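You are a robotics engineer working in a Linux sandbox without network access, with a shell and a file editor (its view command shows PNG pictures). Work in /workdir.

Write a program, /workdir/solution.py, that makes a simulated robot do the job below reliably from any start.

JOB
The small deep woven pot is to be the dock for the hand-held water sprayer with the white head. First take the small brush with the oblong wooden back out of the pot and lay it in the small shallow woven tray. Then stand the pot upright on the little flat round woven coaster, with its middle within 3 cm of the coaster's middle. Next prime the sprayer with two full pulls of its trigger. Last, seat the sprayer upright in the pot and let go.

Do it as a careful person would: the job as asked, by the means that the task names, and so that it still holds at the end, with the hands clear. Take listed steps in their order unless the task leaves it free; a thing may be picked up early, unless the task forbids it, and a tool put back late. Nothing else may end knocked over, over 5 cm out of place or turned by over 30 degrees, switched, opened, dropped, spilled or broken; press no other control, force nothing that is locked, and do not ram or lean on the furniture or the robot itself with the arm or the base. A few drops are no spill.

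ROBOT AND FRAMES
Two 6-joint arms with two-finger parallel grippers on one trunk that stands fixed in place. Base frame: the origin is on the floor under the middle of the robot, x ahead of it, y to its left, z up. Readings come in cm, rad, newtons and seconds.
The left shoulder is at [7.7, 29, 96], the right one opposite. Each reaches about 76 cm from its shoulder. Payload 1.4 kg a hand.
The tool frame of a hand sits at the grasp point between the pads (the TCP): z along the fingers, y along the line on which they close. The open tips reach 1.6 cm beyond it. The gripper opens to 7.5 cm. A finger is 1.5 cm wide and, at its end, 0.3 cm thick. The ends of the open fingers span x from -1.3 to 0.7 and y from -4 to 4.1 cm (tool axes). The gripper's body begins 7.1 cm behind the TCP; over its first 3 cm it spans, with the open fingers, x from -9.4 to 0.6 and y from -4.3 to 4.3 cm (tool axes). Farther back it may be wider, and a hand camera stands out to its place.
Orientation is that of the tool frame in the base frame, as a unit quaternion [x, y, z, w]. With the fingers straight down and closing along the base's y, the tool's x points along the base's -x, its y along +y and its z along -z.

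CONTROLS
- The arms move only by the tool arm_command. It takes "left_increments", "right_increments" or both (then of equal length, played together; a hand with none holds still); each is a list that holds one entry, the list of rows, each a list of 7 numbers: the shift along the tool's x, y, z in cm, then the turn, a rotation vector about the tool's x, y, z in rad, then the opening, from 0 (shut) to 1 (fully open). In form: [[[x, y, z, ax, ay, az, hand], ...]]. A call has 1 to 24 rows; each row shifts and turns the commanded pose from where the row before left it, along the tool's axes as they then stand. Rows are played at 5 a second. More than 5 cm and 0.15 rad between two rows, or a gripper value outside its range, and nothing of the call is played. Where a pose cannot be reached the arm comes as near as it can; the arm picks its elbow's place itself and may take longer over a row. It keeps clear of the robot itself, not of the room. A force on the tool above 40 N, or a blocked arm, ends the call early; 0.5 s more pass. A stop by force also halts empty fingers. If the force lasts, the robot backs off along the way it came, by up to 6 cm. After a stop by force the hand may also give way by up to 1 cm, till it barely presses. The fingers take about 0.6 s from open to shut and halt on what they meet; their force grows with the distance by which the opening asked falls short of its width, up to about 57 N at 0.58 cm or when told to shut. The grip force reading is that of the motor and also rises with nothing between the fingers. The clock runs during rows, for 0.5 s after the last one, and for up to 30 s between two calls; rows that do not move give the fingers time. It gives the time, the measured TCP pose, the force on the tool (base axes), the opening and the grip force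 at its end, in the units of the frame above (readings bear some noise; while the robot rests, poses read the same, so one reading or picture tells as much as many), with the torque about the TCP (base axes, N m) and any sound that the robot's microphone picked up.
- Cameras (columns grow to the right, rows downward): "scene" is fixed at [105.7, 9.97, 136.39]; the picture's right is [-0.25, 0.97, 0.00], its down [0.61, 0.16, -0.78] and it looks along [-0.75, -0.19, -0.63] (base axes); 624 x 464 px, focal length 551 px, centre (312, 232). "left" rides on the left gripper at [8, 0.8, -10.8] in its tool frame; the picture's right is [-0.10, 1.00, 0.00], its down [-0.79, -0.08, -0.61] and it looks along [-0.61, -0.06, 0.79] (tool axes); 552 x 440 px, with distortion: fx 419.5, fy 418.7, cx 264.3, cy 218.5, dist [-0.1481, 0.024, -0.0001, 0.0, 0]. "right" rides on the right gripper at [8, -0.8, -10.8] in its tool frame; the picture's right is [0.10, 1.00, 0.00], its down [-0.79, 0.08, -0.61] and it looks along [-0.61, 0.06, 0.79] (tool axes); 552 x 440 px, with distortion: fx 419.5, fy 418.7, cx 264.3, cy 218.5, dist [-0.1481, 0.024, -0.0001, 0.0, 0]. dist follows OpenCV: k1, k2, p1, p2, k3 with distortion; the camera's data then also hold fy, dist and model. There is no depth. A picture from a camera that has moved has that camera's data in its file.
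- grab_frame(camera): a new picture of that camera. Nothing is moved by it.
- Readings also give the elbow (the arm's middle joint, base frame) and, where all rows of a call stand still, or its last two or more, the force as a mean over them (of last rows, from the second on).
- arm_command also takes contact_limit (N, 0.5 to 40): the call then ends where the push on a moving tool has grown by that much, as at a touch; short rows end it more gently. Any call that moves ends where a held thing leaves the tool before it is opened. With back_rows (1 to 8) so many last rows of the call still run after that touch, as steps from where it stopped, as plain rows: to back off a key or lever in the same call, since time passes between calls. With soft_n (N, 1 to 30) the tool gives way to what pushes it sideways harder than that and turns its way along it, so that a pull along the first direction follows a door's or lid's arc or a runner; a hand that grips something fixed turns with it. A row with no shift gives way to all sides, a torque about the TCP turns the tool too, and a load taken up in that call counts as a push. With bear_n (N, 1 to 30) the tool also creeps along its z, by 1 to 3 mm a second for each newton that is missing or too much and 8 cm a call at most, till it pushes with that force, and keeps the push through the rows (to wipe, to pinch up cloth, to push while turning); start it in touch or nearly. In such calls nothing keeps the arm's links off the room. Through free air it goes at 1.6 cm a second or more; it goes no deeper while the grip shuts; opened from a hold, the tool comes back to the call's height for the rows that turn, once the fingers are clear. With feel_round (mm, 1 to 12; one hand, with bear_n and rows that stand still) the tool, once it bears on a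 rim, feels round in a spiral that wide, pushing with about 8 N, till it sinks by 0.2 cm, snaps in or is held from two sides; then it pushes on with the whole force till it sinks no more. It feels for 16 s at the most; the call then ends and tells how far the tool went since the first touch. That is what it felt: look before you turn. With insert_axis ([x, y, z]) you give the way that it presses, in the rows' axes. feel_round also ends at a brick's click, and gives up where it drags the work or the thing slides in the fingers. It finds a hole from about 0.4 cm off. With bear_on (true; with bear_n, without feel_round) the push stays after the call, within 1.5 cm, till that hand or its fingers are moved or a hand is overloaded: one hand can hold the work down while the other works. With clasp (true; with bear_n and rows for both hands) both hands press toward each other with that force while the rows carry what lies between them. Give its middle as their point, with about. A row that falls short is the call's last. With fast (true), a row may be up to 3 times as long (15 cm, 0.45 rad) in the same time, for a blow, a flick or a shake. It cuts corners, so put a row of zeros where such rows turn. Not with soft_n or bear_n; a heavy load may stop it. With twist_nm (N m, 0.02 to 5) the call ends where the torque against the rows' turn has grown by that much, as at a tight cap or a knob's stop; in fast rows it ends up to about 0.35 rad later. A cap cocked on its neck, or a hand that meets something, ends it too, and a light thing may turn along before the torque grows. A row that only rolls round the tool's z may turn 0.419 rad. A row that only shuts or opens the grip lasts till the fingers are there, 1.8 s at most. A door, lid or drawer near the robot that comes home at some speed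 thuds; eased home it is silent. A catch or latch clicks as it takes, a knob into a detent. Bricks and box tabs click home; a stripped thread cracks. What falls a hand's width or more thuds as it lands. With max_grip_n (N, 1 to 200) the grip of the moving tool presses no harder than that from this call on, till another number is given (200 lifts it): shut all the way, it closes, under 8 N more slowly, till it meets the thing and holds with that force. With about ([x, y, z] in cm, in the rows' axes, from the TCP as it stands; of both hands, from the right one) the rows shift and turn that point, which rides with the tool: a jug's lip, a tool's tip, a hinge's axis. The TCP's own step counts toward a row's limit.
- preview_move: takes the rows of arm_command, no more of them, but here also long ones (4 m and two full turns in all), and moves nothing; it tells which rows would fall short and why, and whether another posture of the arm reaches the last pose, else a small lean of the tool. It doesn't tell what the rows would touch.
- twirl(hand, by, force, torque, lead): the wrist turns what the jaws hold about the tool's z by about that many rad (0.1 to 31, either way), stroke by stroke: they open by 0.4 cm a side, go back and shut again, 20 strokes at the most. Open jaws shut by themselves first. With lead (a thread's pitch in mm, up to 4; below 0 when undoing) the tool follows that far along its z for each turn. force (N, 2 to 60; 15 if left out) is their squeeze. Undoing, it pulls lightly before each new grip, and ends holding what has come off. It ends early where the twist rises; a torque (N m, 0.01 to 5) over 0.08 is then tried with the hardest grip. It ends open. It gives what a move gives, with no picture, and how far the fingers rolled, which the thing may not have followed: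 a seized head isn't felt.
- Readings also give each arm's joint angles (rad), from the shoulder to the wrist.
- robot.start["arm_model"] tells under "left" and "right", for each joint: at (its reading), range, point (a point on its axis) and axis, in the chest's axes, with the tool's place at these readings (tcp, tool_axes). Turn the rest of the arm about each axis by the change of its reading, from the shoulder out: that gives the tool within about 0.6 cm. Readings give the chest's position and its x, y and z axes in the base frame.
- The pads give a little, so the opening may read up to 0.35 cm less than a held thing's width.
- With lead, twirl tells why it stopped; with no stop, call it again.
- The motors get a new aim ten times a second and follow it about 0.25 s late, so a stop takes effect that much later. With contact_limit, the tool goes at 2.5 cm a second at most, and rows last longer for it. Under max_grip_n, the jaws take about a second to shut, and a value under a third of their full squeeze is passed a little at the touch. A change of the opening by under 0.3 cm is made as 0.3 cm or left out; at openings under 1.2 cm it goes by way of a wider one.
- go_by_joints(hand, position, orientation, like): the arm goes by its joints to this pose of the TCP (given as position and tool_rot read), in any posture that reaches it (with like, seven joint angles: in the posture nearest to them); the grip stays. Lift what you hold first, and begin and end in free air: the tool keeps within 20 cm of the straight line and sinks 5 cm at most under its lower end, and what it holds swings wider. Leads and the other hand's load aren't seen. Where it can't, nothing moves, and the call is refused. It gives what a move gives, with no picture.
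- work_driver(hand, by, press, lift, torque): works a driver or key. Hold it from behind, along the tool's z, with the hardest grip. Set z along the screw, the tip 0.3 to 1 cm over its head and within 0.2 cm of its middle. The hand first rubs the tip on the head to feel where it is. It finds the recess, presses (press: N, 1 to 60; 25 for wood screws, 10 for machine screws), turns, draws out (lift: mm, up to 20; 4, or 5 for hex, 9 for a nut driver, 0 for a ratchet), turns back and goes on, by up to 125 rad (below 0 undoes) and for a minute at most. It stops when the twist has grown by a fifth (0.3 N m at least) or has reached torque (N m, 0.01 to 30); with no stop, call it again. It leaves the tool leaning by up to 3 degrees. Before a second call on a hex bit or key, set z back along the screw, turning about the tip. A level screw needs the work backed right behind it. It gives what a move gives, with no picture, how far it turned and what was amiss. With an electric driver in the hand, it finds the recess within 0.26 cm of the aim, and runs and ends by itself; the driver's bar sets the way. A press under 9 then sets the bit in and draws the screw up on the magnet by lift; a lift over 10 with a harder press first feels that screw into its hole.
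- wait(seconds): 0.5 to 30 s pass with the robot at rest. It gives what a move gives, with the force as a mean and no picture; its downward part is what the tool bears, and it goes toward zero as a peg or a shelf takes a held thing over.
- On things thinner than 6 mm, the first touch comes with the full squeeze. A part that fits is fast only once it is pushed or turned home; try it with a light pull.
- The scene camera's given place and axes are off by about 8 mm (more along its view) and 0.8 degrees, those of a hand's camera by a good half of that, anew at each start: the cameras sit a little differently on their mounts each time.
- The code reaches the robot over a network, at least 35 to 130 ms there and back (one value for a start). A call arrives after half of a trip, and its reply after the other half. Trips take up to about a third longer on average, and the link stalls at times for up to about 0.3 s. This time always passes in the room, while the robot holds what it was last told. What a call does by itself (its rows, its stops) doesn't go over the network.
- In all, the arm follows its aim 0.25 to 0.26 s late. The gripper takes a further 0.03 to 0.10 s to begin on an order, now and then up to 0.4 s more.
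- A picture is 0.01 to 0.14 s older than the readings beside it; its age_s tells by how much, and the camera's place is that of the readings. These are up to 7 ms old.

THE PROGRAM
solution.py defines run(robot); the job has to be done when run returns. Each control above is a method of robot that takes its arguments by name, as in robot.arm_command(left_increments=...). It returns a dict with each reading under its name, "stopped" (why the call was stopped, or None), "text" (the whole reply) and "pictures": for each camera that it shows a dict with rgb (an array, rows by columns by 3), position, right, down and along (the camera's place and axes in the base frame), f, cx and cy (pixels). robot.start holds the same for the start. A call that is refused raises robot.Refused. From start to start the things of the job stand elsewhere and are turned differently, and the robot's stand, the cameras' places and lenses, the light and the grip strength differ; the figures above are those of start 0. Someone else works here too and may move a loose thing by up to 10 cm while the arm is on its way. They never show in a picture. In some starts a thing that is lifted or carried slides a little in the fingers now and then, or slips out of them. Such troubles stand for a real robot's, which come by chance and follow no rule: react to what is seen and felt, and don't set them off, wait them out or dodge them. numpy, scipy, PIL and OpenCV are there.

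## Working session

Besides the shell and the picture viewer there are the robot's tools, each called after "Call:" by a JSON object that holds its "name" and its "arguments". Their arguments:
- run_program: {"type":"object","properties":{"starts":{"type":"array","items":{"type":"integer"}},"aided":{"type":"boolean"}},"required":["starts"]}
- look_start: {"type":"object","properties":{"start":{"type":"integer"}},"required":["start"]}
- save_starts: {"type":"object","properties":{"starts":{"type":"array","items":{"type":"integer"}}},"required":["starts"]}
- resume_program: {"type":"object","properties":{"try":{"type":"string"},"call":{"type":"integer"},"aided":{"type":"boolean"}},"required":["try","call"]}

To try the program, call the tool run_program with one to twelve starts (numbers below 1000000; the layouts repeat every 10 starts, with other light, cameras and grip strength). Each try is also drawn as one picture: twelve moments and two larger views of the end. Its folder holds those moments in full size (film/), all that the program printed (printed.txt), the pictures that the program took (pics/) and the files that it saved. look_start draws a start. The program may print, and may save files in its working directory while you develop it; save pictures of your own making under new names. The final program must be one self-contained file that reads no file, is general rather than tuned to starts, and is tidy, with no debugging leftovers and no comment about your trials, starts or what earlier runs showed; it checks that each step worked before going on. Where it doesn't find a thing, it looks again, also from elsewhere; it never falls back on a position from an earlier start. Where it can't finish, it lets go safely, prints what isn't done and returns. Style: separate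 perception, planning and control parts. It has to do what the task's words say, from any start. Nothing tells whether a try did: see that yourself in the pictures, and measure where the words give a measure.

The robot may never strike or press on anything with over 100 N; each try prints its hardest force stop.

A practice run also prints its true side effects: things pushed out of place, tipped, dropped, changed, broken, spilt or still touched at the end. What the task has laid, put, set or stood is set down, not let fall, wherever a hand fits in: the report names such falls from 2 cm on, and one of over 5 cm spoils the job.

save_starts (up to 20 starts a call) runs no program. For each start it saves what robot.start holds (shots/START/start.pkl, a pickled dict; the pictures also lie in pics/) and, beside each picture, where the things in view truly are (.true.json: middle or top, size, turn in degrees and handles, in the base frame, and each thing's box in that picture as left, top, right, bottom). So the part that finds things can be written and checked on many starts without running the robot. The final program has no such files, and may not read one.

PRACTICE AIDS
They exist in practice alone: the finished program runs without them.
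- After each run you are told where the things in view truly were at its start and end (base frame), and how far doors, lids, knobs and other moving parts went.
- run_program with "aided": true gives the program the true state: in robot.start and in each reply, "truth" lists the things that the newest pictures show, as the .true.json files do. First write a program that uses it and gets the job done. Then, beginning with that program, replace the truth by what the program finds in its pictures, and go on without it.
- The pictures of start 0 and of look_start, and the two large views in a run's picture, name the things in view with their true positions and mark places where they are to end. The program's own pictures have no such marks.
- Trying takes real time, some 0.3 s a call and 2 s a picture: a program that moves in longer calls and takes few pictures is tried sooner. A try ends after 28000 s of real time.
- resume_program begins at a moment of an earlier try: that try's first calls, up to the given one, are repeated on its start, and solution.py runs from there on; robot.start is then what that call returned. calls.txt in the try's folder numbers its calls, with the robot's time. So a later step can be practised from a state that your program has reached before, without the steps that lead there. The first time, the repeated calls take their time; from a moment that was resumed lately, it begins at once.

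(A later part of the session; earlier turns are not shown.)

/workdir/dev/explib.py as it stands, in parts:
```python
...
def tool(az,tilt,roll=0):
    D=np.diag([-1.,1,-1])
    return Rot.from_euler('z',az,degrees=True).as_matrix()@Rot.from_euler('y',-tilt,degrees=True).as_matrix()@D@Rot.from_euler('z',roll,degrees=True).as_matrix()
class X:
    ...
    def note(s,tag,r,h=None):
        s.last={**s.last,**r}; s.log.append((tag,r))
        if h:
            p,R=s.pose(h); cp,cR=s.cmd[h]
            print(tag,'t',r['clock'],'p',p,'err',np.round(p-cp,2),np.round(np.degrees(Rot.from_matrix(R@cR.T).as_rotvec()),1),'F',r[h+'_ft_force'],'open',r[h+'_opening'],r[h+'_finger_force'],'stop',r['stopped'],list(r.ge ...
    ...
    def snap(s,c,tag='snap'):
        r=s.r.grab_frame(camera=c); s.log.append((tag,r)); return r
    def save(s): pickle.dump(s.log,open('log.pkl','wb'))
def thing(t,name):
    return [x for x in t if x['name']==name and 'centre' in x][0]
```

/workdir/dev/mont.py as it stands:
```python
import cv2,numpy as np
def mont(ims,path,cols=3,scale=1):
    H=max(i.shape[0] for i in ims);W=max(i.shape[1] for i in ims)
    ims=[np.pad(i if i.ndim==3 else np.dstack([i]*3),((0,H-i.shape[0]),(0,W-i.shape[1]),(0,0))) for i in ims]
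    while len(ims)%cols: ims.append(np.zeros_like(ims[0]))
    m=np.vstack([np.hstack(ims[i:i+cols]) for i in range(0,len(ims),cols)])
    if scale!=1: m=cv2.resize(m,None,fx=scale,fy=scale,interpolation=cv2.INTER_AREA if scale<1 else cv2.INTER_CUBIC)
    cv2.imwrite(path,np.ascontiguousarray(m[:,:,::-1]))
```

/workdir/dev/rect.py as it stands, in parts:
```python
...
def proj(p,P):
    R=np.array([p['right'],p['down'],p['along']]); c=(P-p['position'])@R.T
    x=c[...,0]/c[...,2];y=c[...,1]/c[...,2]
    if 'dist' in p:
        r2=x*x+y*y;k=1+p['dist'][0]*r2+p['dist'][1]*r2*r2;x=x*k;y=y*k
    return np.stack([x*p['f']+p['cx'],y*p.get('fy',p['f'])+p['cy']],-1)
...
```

```bash
cd /workdir; cat >> dev/explib.py <<'E'
def rot(ax,a): return Rot.from_euler(ax,a).as_matrix()
LIM=np.array([[-2.5,2.5],[-1.53,2.05],[.24,3.05],[-1.53,1.53],[-1.53,1.53],[-2.05,2.05]])
WR=np.array([-4.4,0,-16.63])
def ik(h,p,R):
    w=p+R@WR-[6,30 if h=='left' else -30,96]
    phi=np.arctan2(w[1],w[0]); M=rot('z',-phi)@R
    a3,sg,ro=Rot.from_matrix(M).as_euler('YXZ'); a3=(a3+.5)%(2*np.pi)-.5
    f=complex(w[2],np.hypot(w[0],w[1])-2)-7.4*np.exp(1j*a3)
    c=(abs(f)**2-26.4**2-25.22**2)/(2*26.4*25.22); b=np.arccos(np.clip(c,-1,1))
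    a1=np.angle(f)-np.angle(26.4+25.22*np.exp(1j*b))
    q=np.array([phi,a1,b+.24,a3-a1-b-.24,sg,ro])
    return q, (51.62-abs(f)) if np.all((q>=LIM[:,0])&(q<=LIM[:,1])) else -9
def fk(h,q):
    a1=q[1];a2=a1+q[2]-.24;a3=a1+q[2]+q[3]
    w=26.4*np.exp(1j*a1)+25.22*np.exp(1j*a2)+7.4*np.exp(1j*a3)
    R=rot('z',q[0])@rot('y',a3)@rot('x',q[4])@rot('z',q[5])
    return np.array([6,30 if h=='left' else -30,96])+rot('z',q[0])@[w.imag+2,0,w.real]-R@WR,R
def gj(s,h,p,R,g=None,tag='gj',hold=1):
    p=np.array(p,float); q1,m=ik(h,p,R); q0,_=ik(h,*s.cmd[h])
    if m<0.2: print('unreachable',tag,m,np.round(q1,2)); return False
    g=s.g[h] if g is None else g; s.g[h]=g
    n=int(max(1,np.ceil(np.abs(q1-q0).max()/.08)))
    while True:
        P=[s.cmd[h]]+[fk(h,q0+(q1-q0)*k/n) for k in range(1,n+1)]
        rows=[[*(a[1].T@(b[0]-a[0])),*Rot.from_matrix(a[1].T@b[1]).as_rotvec(),g] for a,b in zip(P,P[1:])]
        if max(np.linalg.norm(r[:3]) for r in rows)<4 and max(np.linalg.norm(r[3:6]) for r in rows)<.14: break
        n+=1
    rows=[[float(v) for v in r] for r in rows+[[0,0,0,0,0,0,g]]*hold]
    for i in range(0,len(rows),24): r=s.r.arm_command(**{h+'_increments':[rows[i:i+24]]})
    s.cmd[h]=P[-1]; s.note(tag,r,h); return True
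X.gj=gj
def azi(h,p): return np.degrees(np.arctan2(p[1]-(30 if h=='left' else -30),p[0]-6))
E
cat dev/explib.py > solution.py; cat >> solution.py <<'E'
def run(robot):
    x=X(robot); T=robot.start['truth']
    pot,tray,co,sp=[np.array([*thing(T,n)['centre'][:2],72.]) for n in('woven pot','small woven tray','woven coaster','water sprayer')]
    park={'left':([22,36,110],tool(10,0)),'right':([22,-36,110],tool(-10,0))}
    for h in park: x.gj(h,*park[h])
    x.snap('scene')
    def see(h,p,R,tag,up=False):
        if x.gj(h,p,R,tag=tag): x.snap(h,tag); return True
    for h in('right','left'):
        sg=1 if h=='left' else -1
        see(h,pot+[-6,-4,34],tool(0,0),'survey')
        see(h,pot+[-6,-8,34],tool(-20,-10),'survey')
        see(h,pot+[-2,0,32],tool(20,10),'survey')
        see(h,pot+[0,0,32],tool(-sg*20,0),'survey')
        if h=='right':
            for z in(26,16,9): see(h,pot+[0,0,z],tool(90,0),'brushA')
            for z in(16,): see(h,pot+[0,0,z],tool(90,0),'brushA')
        a=azi(h,pot)
        for tl in (20,40,55):
            R=tool(a,tl); see(h,pot+[0,0,6]-R[:,2]*(22 if tl<50 else 14),R,'pot')
        R=tool(a,55); see(h,pot+[0,0,6]+R[:,1]*(-6*sg)-R[:,2]*6,R,'pot')
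        x.gj(h,pot+[-4,0,30],tool(a,30))
        a=azi(h,co); R=tool(a,50)
        if h=='right':
            see(h,co+[0,0,6]-R[:,2]*22,R,'coaster')
            see(h,co+[0,0,6]-R[:,2]*12,R,'coaster')
            x.gj(h,pot+[-4,0,30],tool(a,30))
            a=azi(h,tray)
            for tl in (10,40):
                R=tool(a,tl); see(h,tray+[0,0,2]-R[:,2]*16,R,'tray')
            x.gj(h,pot+[-4,0,34],tool(a,30))
        R=tool(0,55); x.gj(h,sp+[-14,1.4,34],R)
        see(h,sp+[-14,1.4,26],R,'spr')
        R=tool(0,75)
        see(h,sp+[0,1.4,16]-R[:,2]*10,R,'spr'); see(h,sp+[0,1.4,16]-R[:,2]*5,R,'spr')
        x.gj(h,sp+[-14,1.4,24],tool(0,60))
        x.gj(h,sp+[-18,1.4,36],tool(0,40))
        x.gj(h,*park[h])
    x.save()
E
```

```text
(no output)
```

Call:
{"name": "run_program", "arguments": {"starts": [8,9,13,24], "aided": true}}

```text
start 8: the program ran to its end; ended at 55 s after 39 calls; force stops 0; side effects: sprayer tipped; picture: runs/003_start8/film.png
truly, at the start (base frame, cm): small bristle brush middle [47.0, 1.9, 74.1], turned -90.0 degrees; small woven tray middle [43.6, -22.7, 73.1], turned -8.0 degrees; woven pot middle [47.0, 1.9, 75.0], turned -90.0 degrees; woven coaster middle [66.3, 2.2, 72.2], turned -152.0 degrees; trigger of the sprayer middle [60.0, 21.8, 89.1], turned to -0.0 degrees (shut 0.0, open 20.0); water sprayer middle [60.0, 17.9, 79.8], turned -90.0 degrees; woven pot top [47.0, 1.9, 72.3], turned -90.0 degrees; spray head of the water sprayer middle [60.0, 19.6, 83.1], turned -90.0 degrees
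truly, at the end (base frame, cm): small bristle brush middle [46.8, 2.3, 74.1], turned -92.0 degrees; small woven tray middle [43.8, -20.1, 73.1], turned -15.0 degrees; woven pot middle [46.8, 2.2, 75.0], turned -92.0 degrees; woven coaster middle [66.3, 2.2, 72.2], turned -152.0 degrees; trigger of the sprayer middle [39.7, 34.0, 76.8], turned to -0.0 degrees (shut 0.0, open 20.0); water sprayer middle [45.5, 26.0, 75.1], turned 15.0 degrees; spray head of the water sprayer middle [43.2, 28.8, 75.9], turned 15.0 degrees; whole vine middle [45.1, 46.3, 72.4]; whole vine middle [46.2, 47.0, 72.4]; whole vine middle [46.2, 55.9, 72.4]; sanding block middle [78.0, 54.0, 73.5], turned -100.0 degrees
truly, parts that move: trigger of the sprayer turns from 0 (shut) to 20 (open) degrees: -0 at the start, -0 to -0 on the way, -0 at the end
 0.1] F [0.9, 0.6, 2.5] open 7.5 0.1 stop None []
tray t 29.3 p [ 40.84 -19.1   74.65] err [  7.34   5.56 -11.61] [  6.6 -14.6  -0.5] F [1.9, -1.9, 5.6] open 7.5 0.1 stop None []
unreachable gj -9 [0.76 0.87 0.24 1.57 0.27 0.51]
unreachable gj -6.957446781380362 [1.04 1.05 0.24 1.23 0.78 0.77]
unreachable spr -3.4167994351292634 [1.04 1.18 0.24 1.1  0.78 0.77]
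spr t 34.4 p [55.28 21.08 83.02] err [ 4.94  1.78 -7.57] [ 3.2 -5.7  0.7] F [-0.5, -0.4, 0.3] open 7.5 0.1 stop None []
unreachable spr 0.04842041501793659 [0.96 1.43 0.33 0.25 0.92 0.36]
unreachable gj -1.2546701638165132 [1.06 1.23 0.24 0.97 0.85 0.73]
unreachable gj -10.853442186537677 [1.04 0.99 0.24 1.51 0.59 0.92]
unreachable gj -9 [-0.32 -0.11  1.43  1.82  0.   -0.15]
unreachable survey -9 [-0.68  0.96  0.24  1.94  0.   -0.68]
unreachable survey -9 [-0.75  1.04  0.24  2.02  0.07 -0.39]
unreachable survey -9 [-0.6   0.96  0.24  1.84 -0.14 -0.94]
unreachable survey -9 [-0.58  1.02  0.24  1.88  0.   -0.23]
pot t 35.4 p [ 26.28   9.86 101.72] err [-14.51   3.71   3.05] [ 5.9 18.3 32.7] F [2.6, -1.2, 0.9] open 7.5 0.1 stop stopped in row 2 (left hand): the arm was blocked (arm near the other arm); the commanded pose is now the measured one []
pot t 38.7 p [ 18.62  10.01 100.43] err [-16.72   0.12   5.58] [ 6.1 18.8 32.6] F [2.6, -2.0, 2.6] open 7.5 0.0 stop None []
pot t 41.7 p [18.16  9.94 91.4 ] err [-19.38   1.56   5.37] [ 6.1 18.7 32.6] F [2.4, -0.2, 1.8] open 7.5 0.1 stop None []
pot t 42.6 p [18.16  9.95 91.39] err [-21.39  10.22   9.95] [ 6.1 18.7 32.7] F [1.0, -0.4, 0.8] open 7.5 0.1 stop None []
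gj t 44.7 p [22.96 10.52 93.44] err [-20.04   8.62  -8.56] [ 0.6  0.2 33.1] F [-1.4, 2.3, -1.4] open 7.5 0.1 stop None []
gj t 46.9 p [18.46 23.62 97.4 ] err [-27.54   4.32  -8.6 ] [-0.2  5.8 26. ] F [2.8, 0.0, 1.1] open 7.5 0.1 stop None []
spr t 48.0 p [18.35 23.87 93.93] err [-27.65   4.57  -4.07] [ 0.3  5.8 26.1] F [-0.1, -0.2, 1.0] open 7.5 0.0 stop None []
spr t 49.8 p [20.61 24.63 90.3 ] err [-29.73   5.33  -0.29] [-2.5 18.8 25.6] F [1.2, 2.1, 0.2] open 7.5 0.0 stop None []
spr t 50.7 p [20.6  24.68 90.29] err [-34.57   5.38   1.  ] [-2.3 18.8 25.7] F [-0.3, 0.1, 1.3] open 7.5 0.1 stop None []
gj t 52.9 p [17.33 22.65 96.97] err [-28.67   3.35   0.97] [-1.4 14.5 26. ] F [1.5, 3.6, -2.2] open 7.5 0.1 stop None []
gj t 55.1 p [ 18.76  22.32 102.23] err [-23.24   3.02  -5.77] [ 0.9  4.9 25.3] F [-1.2, -0.9, -2.9] open 7.5 0.1 stop None []
unreachable gj -9 [ 0.32 -0.11  1.43  1.82  0.    0.15]

start 9: the program ran to its end; ended at 61 s after 42 calls; force stops 0; side effects: none; picture: runs/003_start9/film.png
truly, at the start (base frame, cm): small bristle brush middle [47.0, -0.6, 74.1], turned -90.0 degrees; small woven tray middle [46.9, -31.9, 73.1], turned -36.0 degrees; woven pot middle [47.0, -0.6, 75.0], turned -90.0 degrees; woven coaster middle [64.7, -1.4, 72.2], turned 11.0 degrees; trigger of the sprayer middle [60.0, 19.3, 89.1], turned to -0.0 degrees (shut 0.0, open 20.0); water sprayer middle [60.0, 15.4, 79.8], turned -90.0 degrees; woven pot top [47.0, -0.6, 72.3], turned -90.0 degrees; spray head of the water sprayer middle [60.0, 17.1, 83.1], turned -90.0 degrees; whole vine middle [45.1, 41.3, 72.4]; whole vine middle [46.2, 42.0, 72.4]; peeled vine middle [30.6, 47.6, 72.1]
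truly, at the end (base frame, cm): small bristle brush middle [47.0, -0.6, 74.1], turned -90.0 degrees; small woven tray middle [46.9, -31.9, 73.1], turned -36.0 degrees; woven pot middle [47.0, -0.6, 75.0], turned -90.0 degrees; woven coaster middle [64.7, -1.4, 72.2], turned 11.0 degrees; trigger of the sprayer middle [60.0, 19.3, 89.1], turned to -0.0 degrees (shut 0.0, open 20.0); water sprayer middle [60.0, 15.4, 79.8], turned -90.0 degrees; woven pot top [47.0, -0.6, 72.3], turned -90.0 degrees; spray head of the water sprayer middle [60.0, 17.1, 83.1], turned -90.0 degrees; whole vine middle [45.1, 41.3, 72.4]; whole vine middle [46.2, 42.0, 72.4]
truly, parts that move: trigger of the sprayer turns from 0 (shut) to 20 (open) degrees: -0 at the start, -0 to -0 on the way, -0 at the end
1  0.5  0. ] F [3.5, 1.6, 0.4] open 7.5 0.0 stop None []
tray t 31.3 p [ 36.63 -31.38  86.09] err [ 0.    0.04 -0.17] [0.1 0.5 0. ] F [2.3, 1.5, 1.6] open 7.5 0.1 stop None []
unreachable gj -9 [0.74 0.8  0.37 1.58 0.36 0.71]
unreachable gj -4.9748129700083155 [1.02 1.03 0.24 1.23 0.77 0.75]
unreachable spr -1.3137818459522208 [1.02 1.16 0.24 1.1  0.77 0.75]
spr t 35.1 p [54.78  6.23 91.85] err [  4.44 -10.57   1.26] [-4.3  6.5 -0.7] F [-4.3, -4.7, -0.1] open 7.5 0.0 stop None []
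spr t 36.8 p [59.35  6.27 90.28] err [  4.18 -10.53   0.99] [-3.3  5.8 -1.1] F [-6.7, -6.1, 0.2] open 7.5 0.0 stop None []
gj t 38.3 p [56.83  6.73 91.04] err [ 10.83 -10.07  -4.96] [-5.1 -2.5 -0.1] F [-4.7, -5.4, -2.7] open 7.5 0.0 stop None []
unreachable gj -8.971753112069749 [1.02 0.97 0.24 1.52 0.58 0.9 ]
unreachable gj -9 [-0.32 -0.11  1.43  1.82  0.   -0.15]
unreachable survey -9 [-0.72  0.98  0.24  1.92  0.   -0.72]
unreachable survey -9 [-0.78  1.05  0.24  2.01  0.07 -0.42]
unreachable survey -9 [-0.64  0.97  0.24  1.83 -0.15 -0.98]
unreachable survey -9 [-0.62  1.03  0.24  1.87  0.   -0.27]
pot t 39.1 p [ 29.5   15.47 102.04] err [-11.47  11.57   3.37] [ 6.1 19.4 36.3] F [0.1, 0.4, -0.2] open 7.5 0.1 stop None []
pot t 42.4 p [ 22.04  15.5  100.68] err [-13.63   7.64   5.83] [ 6.2 20.  36.2] F [2.2, 0.4, 0.5] open 7.5 0.1 stop None []
pot t 45.5 p [21.43 15.35 91.52] err [-16.38   9.09   5.49] [ 6.3 19.9 35.8] F [1.5, -1.7, 0.8] open 7.5 0.2 stop None []
pot t 47.3 p [25.92  9.69 84.99] err [-13.55  12.16   3.55] [ 6.5 19.5 36.1] F [-1.7, 4.1, 0.0] open 7.5 0.0 stop None []
gj t 49.4 p [30.84  9.8  87.31] err [-12.16  10.4  -14.69] [ 0.4  1.2 36.3] F [-3.0, 0.2, -0.2] open 7.5 0.1 stop None []
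gj t 52.2 p [23.19 25.37 91.65] err [-22.81   8.57 -14.35] [ 0.2  2.1 36.2] F [0.8, 0.4, 0.7] open 7.5 0.1 stop None []
spr t 53.6 p [23.33 25.47 87.11] err [-22.67   8.67 -10.89] [ 0.   2.  36.3] F [-1.6, -0.6, 1.6] open 7.5 0.0 stop None []
spr t 54.5 p [23.33 25.48 87.11] err [-27.01   8.68  -3.48] [-6.3 21.3 35.9] F [-1.6, -0.3, 1.7] open 7.5 0.0 stop None []
spr t 55.4 p [23.33 25.48 87.11] err [-31.84   8.68  -2.18] [-6.3 21.3 35.9] F [-1.1, -0.5, 1.5] open 7.5 0.1 stop None []
gj t 58.2 p [18.66 22.09 96.46] err [-27.34   5.29   0.46] [-5.3 20.7 36.1] F [-1.9, 0.7, -3.4] open 7.5 0.0 stop None []
gj t 60.6 p [ 20.46  22.4  102.96] err [-21.54   5.6   -5.04] [-3.2 12.9 36.1] F [-3.0, 0.1, -2.1] open 7.5 0.0 stop None []
unreachable gj -9 [ 0.32 -0.11  1.43  1.82  0.    0.15]

start 13: the program ran to its end; ended at 74 s after 51 calls; force stops 0; side effects: none; picture: runs/003_start13/film.png
truly, at the start (base frame, cm): small bristle brush middle [48.0, -9.0, 74.1], turned -90.0 degrees; small woven tray middle [50.3, -29.3, 73.1], turned -66.0 degrees; woven pot middle [48.0, -9.0, 75.0], turned -90.0 degrees; woven coaster middle [69.9, -5.9, 72.2], turned -134.0 degrees; trigger of the sprayer middle [61.0, 10.9, 89.1], turned to -0.0 degrees (shut 0.0, open 20.0); water sprayer middle [61.0, 7.0, 79.8], turned -90.0 degrees; woven pot top [48.0, -9.0, 72.3], turned -90.0 degrees; spray head of the water sprayer middle [61.0, 8.7, 83.1], turned -90.0 degrees
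truly, at the end (base frame, cm): small bristle brush middle [48.0, -9.0, 74.1], turned -90.0 degrees; small woven tray middle [50.3, -29.3, 73.1], turned -66.0 degrees; woven pot middle [48.0, -9.0, 75.0], turned -90.0 degrees; woven coaster middle [69.9, -5.9, 72.2], turned -134.0 degrees; trigger of the sprayer middle [61.0, 10.9, 89.1], turned to -0.0 degrees (shut 0.0, open 20.0); water sprayer middle [61.0, 7.0, 79.8], turned -90.0 degrees; woven pot top [48.0, -9.0, 72.3], turned -90.0 degrees; spray head of the water sprayer middle [61.0, 8.7, 83.1], turned -90.0 degrees
truly, parts that move: trigger of the sprayer turns from 0 (shut) to 20 (open) degrees: -0 at the start, -0 to -0 on the way, -0 at the end
top None []
gj t 43.6 p [ 43.96  -9.15 106.11] err [-0.04 -0.15  0.11] [ 0.7 -0.4  0.4] F [-3.2, -3.3, -3.4] open 7.49 0.1 stop None []
gj t 44.8 p [ 45.69  -4.84 106.48] err [ -1.31 -13.24   0.48] [-1.3 18.3  1. ] F [1.5, 0.1, 1.7] open 7.49 0.0 stop None []
spr t 45.6 p [ 45.7   -4.85 106.46] err [ -1.3  -13.25   8.46] [-1.3 18.3  1. ] F [-1.8, -2.4, -0.2] open 7.49 0.0 stop None []
spr t 46.4 p [ 45.72  -4.8  106.36] err [ -5.62 -13.2   15.77] [-1.5 38.3  0.8] F [-3.7, -3.6, -2.8] open 7.49 0.1 stop None []
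spr t 47.9 p [ 48.51  -4.81 102.55] err [ -7.66 -13.21  13.26] [-1.5 37.8  0.4] F [3.8, 3.7, 3.4] open 7.49 0.1 stop None []
gj t 49.6 p [ 50.61  -1.98 107.8 ] err [  3.61 -10.38  11.8 ] [ 4.4 20.2  2.5] F [-3.9, -4.1, -4.4] open 7.49 0.1 stop None []
unreachable gj -3.41353275713724 [0.91 0.9  0.24 1.53 0.53 0.78]
unreachable gj -9 [-0.32 -0.11  1.43  1.82  0.   -0.15]
unreachable survey -9 [-0.82  1.03  0.24  1.87  0.   -0.82]
unreachable survey -9 [-0.86  1.1   0.24  1.96  0.08 -0.5 ]
unreachable survey -9 [-0.75  1.03  0.24  1.79 -0.16 -1.09]
unreachable survey -9 [-0.72  1.08  0.24  1.83  0.   -0.37]
pot t 50.6 p [ 28.8    3.91 102.16] err [-13.69   7.79   3.49] [ 5.4 17.6 36.2] F [-3.6, 3.3, -4.2] open 7.49 0.1 stop None []
pot t 55.1 p [ 21.69   4.49 100.32] err [-15.95   3.87   5.47] [ 5.7 18.  35.8] F [1.9, -1.6, 0.0] open 7.49 0.0 stop None []
pot t 58.0 p [21.37  4.12 91.08] err [-18.23   5.32   5.05] [ 6.  17.8 35.7] F [1.0, -2.6, 0.4] open 7.49 0.1 stop None []
pot t 59.8 p [25.3  -2.39 85.29] err [-15.02   7.66   3.85] [ 5.6 17.2 36. ] F [-1.9, 3.0, 1.3] open 7.49 0.1 stop None []
unreachable gj -1.2996234488937972 [-0.8   0.99  0.24  1.39 -0.03 -0.05]
gj t 62.7 p [ 29.2   13.35 104.63] err [-17.8    4.95  -1.37] [ 4.6 18.9 28.4] F [-0.3, 0.4, -2.8] open 7.49 0.1 stop None []
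spr t 64.3 p [26.56 13.41 97.52] err [-20.44   5.01  -0.48] [ 4.4 19.  28.8] F [1.5, -1.9, 1.3] open 7.49 0.1 stop None []
spr t 67.8 p [27.86 15.49 89.45] err [-23.48   7.09  -1.14] [ 3.6 18.9 28.7] F [1.5, -0.5, 1.1] open 7.49 0.1 stop None []
spr t 68.9 p [29.44 15.94 88.51] err [-26.73   7.54  -0.78] [ 3.1 18.4 28.3] F [-1.0, 0.5, 1.7] open 7.49 0.0 stop None []
gj t 71.8 p [24.13 12.08 96.99] err [-22.87   3.68   0.99] [ 4.9 17.9 29. ] F [0.1, 0.6, -2.0] open 7.49 0.1 stop None []
gj t 74.0 p [ 26.02  10.87 102.5 ] err [-16.98   2.47  -5.5 ] [ 6.   7.5 27.5] F [-2.3, 2.6, -4.1] open 7.49 0.2 stop None []
unreachable gj -9 [ 0.32 -0.11  1.43  1.82  0.    0.15]

start 24: the program ran to its end; ended at 72 s after 51 calls; force stops 0; side effects: none; picture: runs/003_start24/film.png
truly, at the start (base frame, cm): small bristle brush middle [47.0, -10.2, 74.1], turned -90.0 degrees; small woven tray middle [39.5, -27.1, 73.1], turned 92.0 degrees; woven pot middle [47.0, -10.2, 75.0], turned -90.0 degrees; woven coaster middle [71.1, -15.9, 72.2], turned 167.0 degrees; trigger of the sprayer middle [60.0, 9.7, 89.1], turned to -0.0 degrees (shut 0.0, open 20.0); water sprayer middle [60.0, 5.8, 79.8], turned -90.0 degrees; woven pot top [47.0, -10.2, 72.3], turned -90.0 degrees; spray head of the water sprayer middle [60.0, 7.5, 83.1], turned -90.0 degrees; lid middle [46.0, -49.0, 83.9], turned -90.0 degrees; wood varnish tin middle [46.0, -49.0, 77.8], turned -90.0 degrees
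truly, at the end (base frame, cm): small bristle brush middle [47.0, -10.2, 74.1], turned -90.0 degrees; small woven tray middle [39.5, -27.1, 73.1], turned 92.0 degrees; woven pot middle [47.0, -10.2, 75.0], turned -90.0 degrees; woven coaster middle [71.1, -15.9, 72.2], turned 167.0 degrees; trigger of the sprayer middle [60.0, 9.7, 89.1], turned to -0.0 degrees (shut 0.0, open 20.0); water sprayer middle [60.0, 5.8, 79.8], turned -90.0 degrees; woven pot top [47.0, -10.2, 72.3], turned -90.0 degrees; spray head of the water sprayer middle [60.0, 7.5, 83.1], turned -90.0 degrees
truly, parts that move: trigger of the sprayer turns from 0 (shut) to 20 (open) degrees: -0 at the start, -0 to -0 on the way, -0 at the end
[2.5, -0.2, 1.6] open 7.51 0.0 stop None []
gj t 42.8 p [ 42.94 -10.23 106.04] err [-0.06 -0.03  0.04] [ 0.4 -0.   0. ] F [0.2, -1.2, 0.1] open 7.51 0.1 stop None []
gj t 44.1 p [ 45.66  -1.86 105.85] err [-0.34 -9.06 -0.15] [-3.  12.6  2.6] F [-4.3, -4.6, -3.4] open 7.51 0.2 stop None []
spr t 44.9 p [ 45.76  -1.78 105.9 ] err [-0.24 -8.98  7.9 ] [-2.7 12.5  2.5] F [-2.6, -1.7, -0.2] open 7.51 0.0 stop None []
spr t 45.7 p [ 45.75  -1.77 105.91] err [-4.59 -8.97 15.32] [-3.2 32.5  2.1] F [-2.3, -3.0, -1.3] open 7.51 0.1 stop None []
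spr t 47.2 p [ 49.26  -1.57 102.72] err [-5.91 -8.77 13.43] [-2.9 31.6  1.5] F [0.0, 1.3, 0.8] open 7.51 0.0 stop None []
gj t 48.8 p [ 47.94  -1.   106.24] err [ 1.94 -8.2  10.24] [-2.3 22.7  2.1] F [0.8, 0.4, 1.1] open 7.51 0.1 stop None []
unreachable gj -9 [0.91 0.88 0.24 1.54 0.53 0.78]
unreachable gj -9 [-0.32 -0.11  1.43  1.82  0.   -0.15]
unreachable survey -9 [-0.84  1.03  0.24  1.87  0.   -0.84]
unreachable survey -9 [-0.88  1.1   0.24  1.95  0.09 -0.53]
unreachable survey -9 [-0.78  1.03  0.24  1.8  -0.16 -1.12]
unreachable survey -9 [-0.75  1.08  0.24  1.82  0.   -0.4 ]
pot t 49.8 p [ 27.36   8.01 102.2 ] err [-14.27  12.94   3.53] [ 6.8 17.5 40.1] F [-3.7, 3.7, -2.4] open 7.51 0.0 stop None []
pot t 54.2 p [ 20.05   8.33 100.62] err [-16.85   8.63   5.77] [ 7.  17.8 39.3] F [2.1, -2.1, 1.4] open 7.51 0.0 stop None []
pot t 57.0 p [19.73  8.13 91.35] err [-19.08  10.3    5.32] [ 7.2 17.9 39.4] F [0.3, -1.4, 0.2] open 7.51 0.1 stop None []
pot t 58.9 p [23.95  1.98 85.13] err [-15.34  13.02   3.69] [ 7.  17.4 39.8] F [-1.6, 2.6, 0.2] open 7.51 0.1 stop None []
unreachable gj -1.453860768753266 [-0.83  0.99  0.24  1.39 -0.03 -0.05]
gj t 61.7 p [ 27.3   16.36 104.04] err [-18.7    9.16  -1.96] [ 5.5 19.1 30.3] F [-1.3, -0.9, -1.3] open 7.51 0.1 stop None []
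spr t 63.2 p [24.91 16.48 96.84] err [-21.09   9.28  -1.16] [ 5.1 18.9 30.8] F [2.6, -2.7, 2.1] open 7.51 0.0 stop None []
spr t 66.7 p [25.98 18.49 88.72] err [-24.36  11.29  -1.87] [ 4.1 18.8 30.8] F [1.0, 2.1, 0.2] open 7.51 0.1 stop None []
spr t 67.5 p [26.36 18.76 88.25] err [-28.81  11.56  -1.04] [ 4.4 18.9 30.6] F [-1.3, -2.6, 0.0] open 7.51 0.1 stop None []
gj t 70.3 p [21.33 14.5  97.  ] err [-24.67   7.3    1.  ] [ 5.7 17.8 30.9] F [0.4, 0.2, -0.9] open 7.51 0.0 stop None []
gj t 72.1 p [ 23.03  13.4  100.67] err [-18.97   6.2   -7.33] [ 7.9  5.  29.2] F [-1.7, 1.5, -1.7] open 7.51 0.0 stop None []
unreachable gj -9 [ 0.32 -0.11  1.43  1.82  0.    0.15]
```

```bash
cd /workdir/dev; python3 -c "
import pickle
for s in (8,9,13):
  L=pickle.load(open(f'../runs/003_start{s}/log.pkl','rb'))
  for t,r in L[1:]:
    x=[l for l in r['text'].split('\n') if not l.startswith(('left_','right_','chest','clock','taken','left joints','right joints'))]
    if x: print(s,t,x)
" | cut -c1-420 | head -14; head -22 ../runs/003_start9/printed.txt | cut -c1-150
```

```text
8 gj ['right hand out of reach, approached as far as the arm can: row 14 (row 14: the arm would meet the other arm; short by 1.2 cm and 0.017 rad)', 'the right forearm leant on something, up to 8 N']
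8 gj ['right hand out of reach, approached as far as the arm can: row 14 (row 14: the arm would meet the other arm; short by 0.8 cm and 0.017 rad)']
8 spr ['right hand out of reach, approached as far as the arm can: row 22 (row 22: the arm is stretched; short by 0.8 cm and 0.017 rad)']
8 pot ['stops so far: 1', 'stopped in row 2 (left hand): the arm was blocked (arm near the other arm); the commanded pose is now the measured one']
8 pot ['stops so far: 1']
8 pot ['stops so far: 1']
8 pot ['left hand out of reach, approached as far as the arm can: row 1 (row 1: the arm would meet the other arm; short by 1.9 cm and 0.0 rad)', 'stops so far: 1']
8 gj ['left hand out of reach, approached as far as the arm can: row 7 (row 7: the arm would meet the other arm; short by 0.8 cm and 0.017 rad)', 'stops so far: 1']
8 gj ['left hand out of reach, approached as far as the arm can: row 8 (row 8: joint 4 at its end (1 is at the shoulder); short by 1.6 cm and 0.07 rad)', 'stops so far: 1']
8 spr ["left hand out of reach, approached as far as the arm can: row 3 (row 3: the arm would meet the robot's body; short by 1.3 cm and 0.0 rad)", 'stops so far: 1']
8 spr ["left hand out of reach, approached as far as the arm can: row 5 (row 5: the arm would meet the robot's body; short by 0.3 cm and 0.017 rad)", 'stops so far: 1']
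8 spr ["left hand out of reach, approached as far as the arm can: row 1 (row 1: the arm would meet the robot's body; short by 1.6 cm and 0.0 rad)", 'stops so far: 1']
8 gj ['left hand out of reach, approached as far as the arm can: row 8 (row 8: joint 4 at its end (1 is at the shoulder); short by 0.8 cm and 0.017 rad)', 'stops so far: 1']
8 gj ['left hand out of reach, approached as far as the arm can: row 8 (row 8: joint 4 at its end (1 is at the shoulder); short by 1.1 cm and 0.017 rad)', 'stops so far: 1']
unreachable gj -9 [ 0.32 -0.11  1.43  1.82  0.    0.15]
unreachable gj -9 [-0.32 -0.11  1.43  1.82  0.   -0.15]
unreachable survey -9 [0.57 0.92 0.24 1.98 0.   0.57]
unreachable survey -9 [ 0.43  0.94  0.24  2.09 -0.12  0.77]
unreachable survey -9 [0.64 0.97 0.24 1.77 0.05 0.28]
unreachable survey -9 [0.6  1.02 0.24 1.88 0.   0.25]
unreachable brushA -9 [ 0.69  1.1   0.24  1.8   0.   -0.88]
unreachable brushA -9 [ 0.69  1.27  0.24  1.63  0.   -0.88]
unreachable brushA -0.3072249675792378 [ 0.69  1.4   0.24  1.51  0.   -0.88]
unreachable brushA -9 [ 0.69  1.27  0.24  1.63  0.   -0.88]
pot t 2.7 p [40.48 -4.94 98.89] err [-0.41  0.04  0.22] [-0.   0.2 -0.2] F [-4.7, -2.3, -1.7] open 7.5 0.1 stop None []
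pot t 6.0 p [35.46 -8.77 94.71] err [-0.05  0.07 -0.14] [-0.2  0.4  0. ] F [3.2, 2.3, 1.7] open 7.5 0.1 stop None []
pot t 9.1 p [37.71 -7.13 86.28] err [0.03 0.15 0.25] [ 0.1  0.  -0.1] F [0.5, 1.3, 2.4] open 7.5 0.1 stop None []
pot t 11.0 p [39.34  1.05 81.47] err [-0.17 -0.36  0.03] [-0.3  0.3  0.1] F [-1.8, -3.1, 0.7] open 7.5 0.0 stop None []
gj t 16.0 p [ 42.89  -0.49 102.19] err [-0.11  0.11  0.19] [ 0.3 -0.3 -0.3] F [-4.1, -1.6, -2.3] open 7.5 0.1 stop None []
coaster t 19.4 p [49.57 -8.56 91.66] err [ 0.02  0.22 -0.48] [-0.2  0.7 -0.1] F [5.7, 3.5, 0.3] open 7.5 0.2 stop None []
coaster t 21.3 p [56.12 -5.47 85.94] err [-0.32 -0.04  0.23] [ 0.   0.2 -0.2] F [-4.8, -2.0, 1.1] open 7.5 0.2 stop None []
gj t 25.0 p [ 43.14  -0.68 101.08] err [ 0.14 -0.08 -0.92] [-0.5  0.6  0. ] F [1.0, -1.1, -2.5] open 7.5 0.1 stop None []
tray t 27.8 p [ 44.05 -31.71  89.39] err [-0.07  0.06 -0.37] [-0.1  0.5  0. ] F [3.5, 1.6, 0.4] open 7.5 0.0 stop None []
tray t 31.3 p [ 36.63 -31.38  86.09] err [ 0.    0.04 -0.17] [0.1 0.5 0. ] F [2.3, 1.5, 1.6] open 7.5 0.1 stop None []
unreachable gj -9 [0.74 0.8  0.37 1.58 0.36 0.71]
unreachable gj -4.9748129700083155 [1.02 1.03 0.24 1.23 0.77 0.75]
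```

```bash
cd /workdir/dev; python3 -c "
import pickle;from mont import *
ims=[]
for s in (9,13):
  L=pickle.load(open(f'../runs/003_start{s}/log.pkl','rb'))
  P=[(t,p['rgb'].copy()) for t,r in L[1:] for c,p in r.get('pictures',{}).items() if c=='right']
  for t,p in P[:(8 if s==9 else 4)]:
    cv2.putText(p,t,(5,430),0,1,(255,0,0),2);ims.append(p)
mont(ims,'../view/a.png',4,.85)
"
```

```text
(no output)
```

View /workdir/view/a.png

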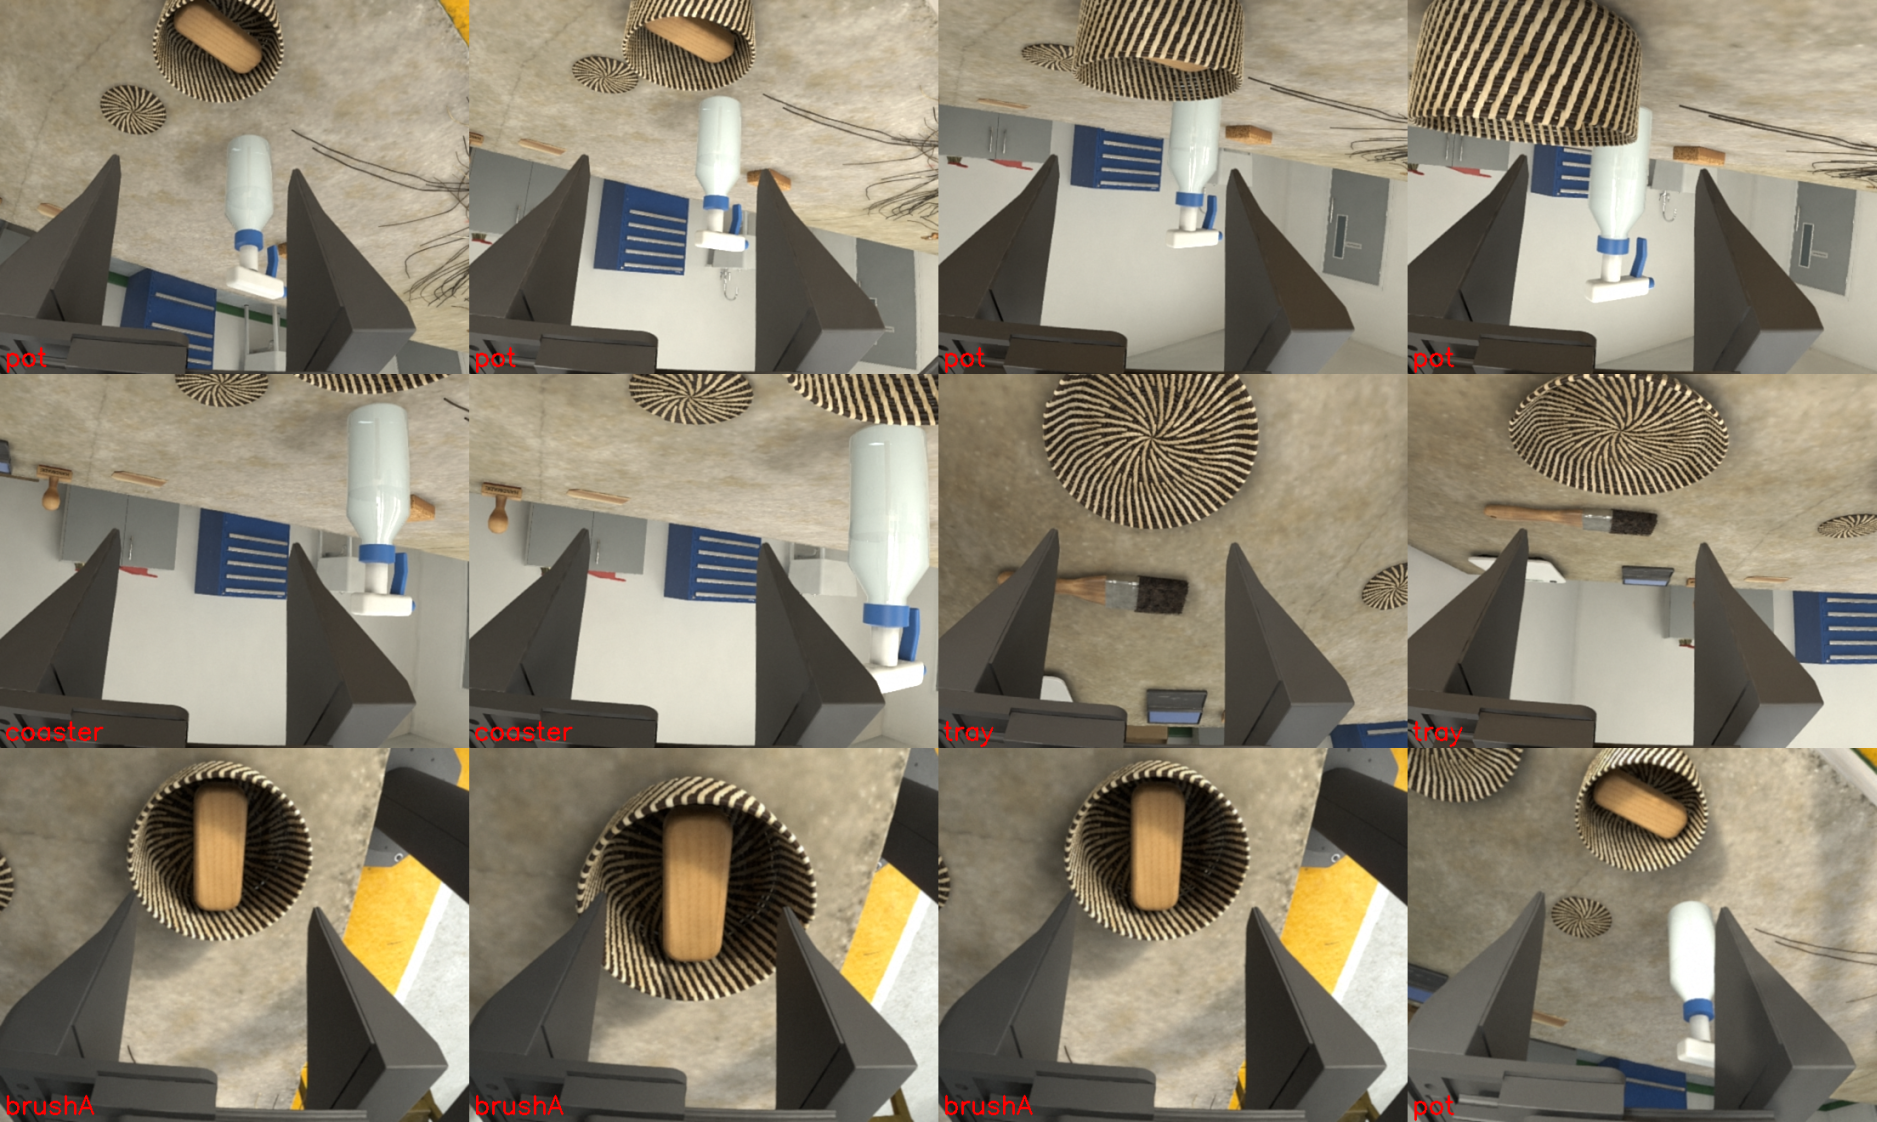

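```bash
cd /workdir/dev; cat > pnp.py <<'E'
import pickle,numpy as np,json,sys
from scipy.spatial.transform import Rotation as Rot
from scipy.optimize import least_squares
from rect import proj
np.set_printoptions(precision=1,suppress=True,linewidth=200)
A=np.linspace(0,2*np.pi,72,endpoint=False)
def rev(prof): return np.concatenate([np.c_[r*np.cos(A),r*np.sin(A),0*A+z] for r,z in prof])
M={'woven pot':rev([(4.8,0),(5.6,.9),(6.05,2.5),(6.1,5.75)]),'small woven tray':rev([(5,0),(8.2,2.05)]),'woven coaster':rev([(4.6,0.1),(4.6,.3)]),
'water sprayer':rev([(3.0,0),(3.2,.3),(3.2,11.2),(1.6,14.3)])}
def pts(t):
    if t['name'] in M and 'centre' in t: return M[t['name']]+[*t['centre'][:2],t['foot_top_z'][0]]
    if t['name'].startswith('spray head'):
        c=np.array([t['centre'][0],t['centre'][1]-1.7,72])
        b=np.array([[x,y,z] for x in(-1,1) for y in(-2.7,5) for z in (19.3,21.3)])
        n=np.c_[.65*np.cos(A),6.2+0*A,20.3+.65*np.sin(A)]
        return np.r_[b,n,rev([(1.8,14.3),(1.8,16)])]+c
def moved(p,x,o):
    R=Rot.from_rotvec(np.radians(x[3:])).as_matrix(); q=dict(p)
    q['position']=o+x[:3]+R@(p['position']-o)
    for k in('right','down','along'): q[k]=R@p[k]
    return q
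def solve(p,things,o,sp=1.,sr=5.):
    H,W=p['rgb'].shape[:2]; obs=[]
    for t in things:
        P=pts(t)
        if P is None or 'box' not in t: continue
        b=np.array(t['box'],float); ok=np.array([b[0]>1,b[1]>1,b[2]<W-2,b[3]<H-2])
        if ok.sum()>=3: obs.append((P,b,ok))
    def f(x):
        q=moved(p,x,o); r=[]
        for P,b,ok in obs:
            u=proj(q,P); r+=list((np.r_[u.min(0),u.max(0)]-b)[ok])
        return np.r_[np.array(r)/1.5,x[:3]/sp,x[3:]/sr]
    r=least_squares(f,np.zeros(6),loss='soft_l1'); r=least_squares(f,r.x,loss='cauchy')
    C=np.linalg.inv(r.jac.T@r.jac)
    return r.x,np.sqrt(np.diag(C)),r.fun[:-6]*1.5
if __name__=='__main__':
  for run in sys.argv[1:]:
    L=pickle.load(open(f'../runs/{run}/log.pkl','rb')); import glob,os
    last=L[0][1]; print(run)
    for t,r in L:
        if 'clock' in r: last=r
        for c,p in r.get('pictures',{}).items():
            if c!='right' or t=='start': continue
            o=np.array(last[c+'_position']); R=Rot.from_quat(last[c+'_tool_rot']).as_matrix()
            x,sd,res=solve(p,r['truth'],o)
            print(f'{t:8s}',o,'dp',x[:3],'dr',x[3:],'tool dp',R.T@x[:3],'dr',R.T@x[3:],'sd',sd,len(res),np.median(abs(res)).round(1) if len(res) else '')
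E
python3 -c "
import pickle
L=pickle.load(open('../runs/003_start9/log.pkl','rb'))
print([r['truth'][:2] for t,r in L if t=='pot' and r['pictures']][0])"; ls ../runs/003_start9/pics | head -12
```

```text
[{'name': 'small bristle brush', 'centre': [47.0, -0.6, 74.1], 'size': [9.5, 3.6, 3.4], 'yaw': -90.0, 'tilt': 0, 'foot_top_z': [72.4, 75.8]}, {'name': 'small woven tray', 'centre': [46.9, -31.9, 73.1], 'size': [16.6, 16.3, 2.2], 'yaw': -36.0, 'tilt': 0, 'foot_top_z': [72.0, 74.2]}]
000_left.json
000_left.png
000_right.json
000_right.png
000_scene.json
000_scene.png
001_scene.json
001_scene.png
003_right.json
003_right.png
006_right.json
006_right.png
```

```bash
cd /workdir/dev; python3 -c "
from pnp import *
for s in range(20):
    d=pickle.load(open(f'../shots/{s}/start.pkl','rb'))
    for c in('scene','right','left'):
        T=json.load(open(f'../shots/{s}/pics/000_{c}.true.json'))['things']; p=d['pictures'][c]
        o=p['position'] if c=='scene' else np.array(d[c+'_position'])
        x,sd,res=solve(p,T,o,*( (1,1) if c=='scene' else (1,5)))
        if len(res)>=10 and (c!='scene' or s<6): print(s,c,'dp',x[:3],'dr',x[3:],'sd',sd,len(res),np.median(abs(res)).round(1), res if c=='scene' else '')
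"
```

```text
0 scene dp [ 0.3 -0.4  0.9] dr [ 0.3 -0.9  0. ] sd [0.7 0.7 0.9 0.5 0.7 0.4] 20 0.5 [-0.2  0.6  0.1 -3.2  0.6  1.1 -0.  -3.  -1.4 -0.1  0.6  0.4  0.3 -7.8  0.4  0.3 -0.5 -1.4 -0.3  0.5]
0 right dp [ 0.2  0.8 -0.5] dr [-0.5 -3.   1.4] sd [0.5 0.5 0.6 0.8 1.2 0.5] 16 1.4 
0 left dp [-0.1  0.7  0.1] dr [0.1 2.1 2.5] sd [0.4 0.3 0.4 0.5 0.6 0.5] 19 1.0 
1 scene dp [-0.1 -0.8 -0.4] dr [-0.3 -0.1  0.4] sd [0.7 0.8 0.6 0.5 0.5 0.4] 20 0.6 [ 0.6  0.1 -0.7 -2.1 -0.1  1.5 -0.5 -2.3  0.1 -0.9  1.1  0.9  0.3 -6.2  0.2  0.3 -0.6 -0.2 -0.3  0.9]
1 right dp [-0.3  0.1 -0.1] dr [ 3.5 -3.  -0.7] sd [0.4 0.4 0.3 0.6 0.6 0.4] 19 0.7 
1 left dp [ 0.1  0.1 -0.8] dr [2.1 2.4 3.5] sd [0.4 0.4 0.4 0.7 0.7 0.4] 19 0.6 
2 scene dp [ 0.1 -0.4  0.2] dr [-0.2 -0.   0.7] sd [0.6 0.4 0.5 0.3 0.5 0.4] 20 0.6 [ 0.7  0.  -0.3 -3.4 -0.1  1.2 -0.6 -2.9 -0.5  0.   1.5  3.6 -0.6 -7.5  0.2  0.3  0.7 -0.8 -0.2  0.5]
2 right dp [ 0.7 -0.1 -0.2] dr [-1.7  4.5 -5.2] sd [0.3 0.5 0.4 0.6 0.8 0.5] 16 0.9 
2 left dp [0.3 1.8 0.3] dr [ 0.4 -1.1  1.5] sd [0.7 0.5 0.6 0.6 1.2 0.8] 15 0.6 
3 scene dp [ 0.  -0.6 -0. ] dr [-0.  -0.4  0.4] sd [0.7 1.1 0.6 0.6 0.5 0.5] 20 0.3 [ 0.3  0.2 -0.1  0.1  0.3  0.1 -0.1 -2.  -0.2 -1.2  0.3  1.3 -0.2 -4.6  0.3  1.  -0.8 -0.4 -0.   0.5]
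3 right dp [ 0.3 -0.6 -0.3] dr [-3.8  4.2 -2.2] sd [0.4 0.8 0.6 1.2 1.  0.8] 12 0.6 
3 left dp [ 2.  -0.3  2.4] dr [3.1 3.9 1.3] sd [0.5 0.6 0.6 0.6 0.8 0.6] 19 0.9 
4 scene dp [ 0.1 -1.3  0.5] dr [-0.6  0.1  0.1] sd [0.7 1.4 0.7 0.8 0.5 0.5] 20 0.4 [ 0.1  0.1 -0.3 -0.8  0.3  0.4  0.2 -2.3 -0.6  0.3  0.5  0.8  0.1 -5.4 -0.5  0.1 -0.1 -0.9  0.1  1.1]
4 right dp [ 0.8  0.  -0.9] dr [ 2.1 -2.9  0. ] sd [0.3 0.8 0.6 1.3 0.8 0.5] 12 0.9 
4 left dp [ 0.3 -0.3 -0.4] dr [ 0.4  1.7 -3.4] sd [0.5 0.4 0.6 0.5 0.7 0.5] 18 1.1 
5 scene dp [-0.5 -1.3 -1.1] dr [ 0.2 -0.4 -0.4] sd [0.9 0.5 0.6 0.4 0.7 0.4] 19 0.7 [ 0.7  1.6 -0.7 -2.8  0.7  2.7 -0.2 -2.  -0.2 -0.4  1.5  0.5 -1.4 -5.6 -0.2  0.2 -0.5 -0.1  2. ]
5 left dp [-0.8  0.   0.2] dr [ 0.8 -1.5 -2.6] sd [0.4 0.5 0.6 0.7 0.9 0.5] 19 1.3 
6 right dp [ 0.8 -0.5 -0.1] dr [-2.1  1.8 -1.9] sd [0.4 0.6 0.9 0.8 1.  0.6] 15 0.7 
6 left dp [ 0.5 -0.6 -0.3] dr [ 1.9 -0.1  1.1] sd [0.5 0.5 0.6 0.5 0.7 0.6] 18 0.4 
7 right dp [-0.   0.1 -0. ] dr [-2.1  0.3  2.4] sd [0.3 0.6 0.6 0.8 0.7 0.5] 15 0.6 
7 left dp [ 0.5 -0.6  0.3] dr [-0.7 -2.2  1.1] sd [0.5 0.7 0.7 0.9 0.8 0.6] 15 0.5 
8 right dp [-0.2 -0.9  0.3] dr [-1.1  2.1 -0.5] sd [0.4 0.9 0.6 1.3 0.9 0.5] 15 0.6 
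8 left dp [ 0.7 -1.  -0. ] dr [ 1.8 -2.6 -6.9] sd [0.6 0.5 0.7 0.8 1.2 0.5] 19 1.0 
9 right dp [-0.5  0.5  0.1] dr [-1.9  0.3 -1.3] sd [0.3 0.6 0.5 0.7 0.8 0.4] 19 1.1 
9 left dp [ 0.5  0.2 -0.3] dr [ 1.4 -0.   2.6] sd [0.5 0.4 0.4 0.6 0.8 0.7] 16 0.7 
10 right dp [-0.2 -0.4  0. ] dr [-0.7 -3.6  1.8] sd [0.4 0.5 0.3 0.8 0.7 0.4] 18 0.5 
10 left dp [ 0.8  0.5 -0.4] dr [0.2 2.1 3.1] sd [0.4 0.3 0.4 0.6 0.7 0.5] 19 0.9 
11 right dp [0.2 1.4 0.3] dr [ 2.2 -1.5 -1.4] sd [0.4 0.5 0.3 0.7 0.7 0.4] 19 0.8 
11 left dp [ 0.4  0.4 -0. ] dr [-0.6  4.5  3.8] sd [0.4 0.3 0.3 0.4 0.6 0.5] 19 0.9 
12 right dp [ 0.4 -0.3 -0.8] dr [-2.3  3.8 -4.4] sd [0.8 0.6 0.8 1.3 1.6 0.6] 12 1.0 
12 left dp [ 2.1  0.7 -0.2] dr [0.5 1.7 3.4] sd [1.1 0.5 0.7 0.5 1.8 0.7] 15 0.6 
13 right dp [ 0.1 -1.   0. ] dr [-3.4  3.8 -2.6] sd [0.3 0.5 0.7 0.9 0.9 0.4] 15 0.5 
13 left dp [ 0.6  0.5 -0.4] dr [1.4 2.  1.9] sd [0.5 0.6 0.5 0.7 0.8 0.5] 18 0.7 
14 right dp [-0.2 -0.1 -0.2] dr [ 1.7 -3.2 -0.1] sd [0.3 0.7 0.5 1.2 0.6 0.6] 12 0.5 
14 left dp [ 0.1  0.1 -0.3] dr [-0.4  1.7 -2.6] sd [0.4 0.3 0.5 0.5 0.7 0.5] 18 0.7 
15 left dp [-0.  -0.6  0.2] dr [ 1.2 -1.6 -2.5] sd [0.5 0.6 0.4 0.6 0.6 0.6] 19 1.0 
16 right dp [-0.3 -0.6  0.7] dr [-1.7  1.8 -1.3] sd [0.4 0.6 0.9 0.8 1.1 0.6] 15 0.5 
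16 left dp [ 1.  -0.2 -0.3] dr [ 2.1 -0.6  1. ] sd [0.5 0.7 1.  0.7 0.9 0.7] 15 1.0 
17 right dp [ 0.4 -0.1 -0.4] dr [-2.   0.5  3. ] sd [0.3 0.6 0.7 0.9 0.9 0.4] 15 0.6 
17 left dp [ 0.2 -1.1 -0.6] dr [ 0.5 -1.3  2.1] sd [0.5 0.8 0.7 1.  0.8 0.7] 19 1.1 
18 right dp [ 0.1 -0.4 -0. ] dr [-2.3  1.4 -0.4] sd [0.4 0.6 0.6 0.9 0.9 0.5] 15 0.7 
18 left dp [-0.1 -0.3  0.7] dr [ 1.5 -2.9 -6.5] sd [0.5 0.4 0.5 0.5 0.8 0.4] 19 0.9 
19 right dp [ 1.2  0.3 -0.7] dr [-2.9  0.3 -1.3] sd [0.4 0.7 1.4 1.3 1.5 0.6] 14 1.4 
19 left dp [-0.  -0.1  0.2] dr [ 1.2 -0.9  1.4] sd [0.6 0.6 0.5 0.6 0.9 0.6] 19 0.7 
```

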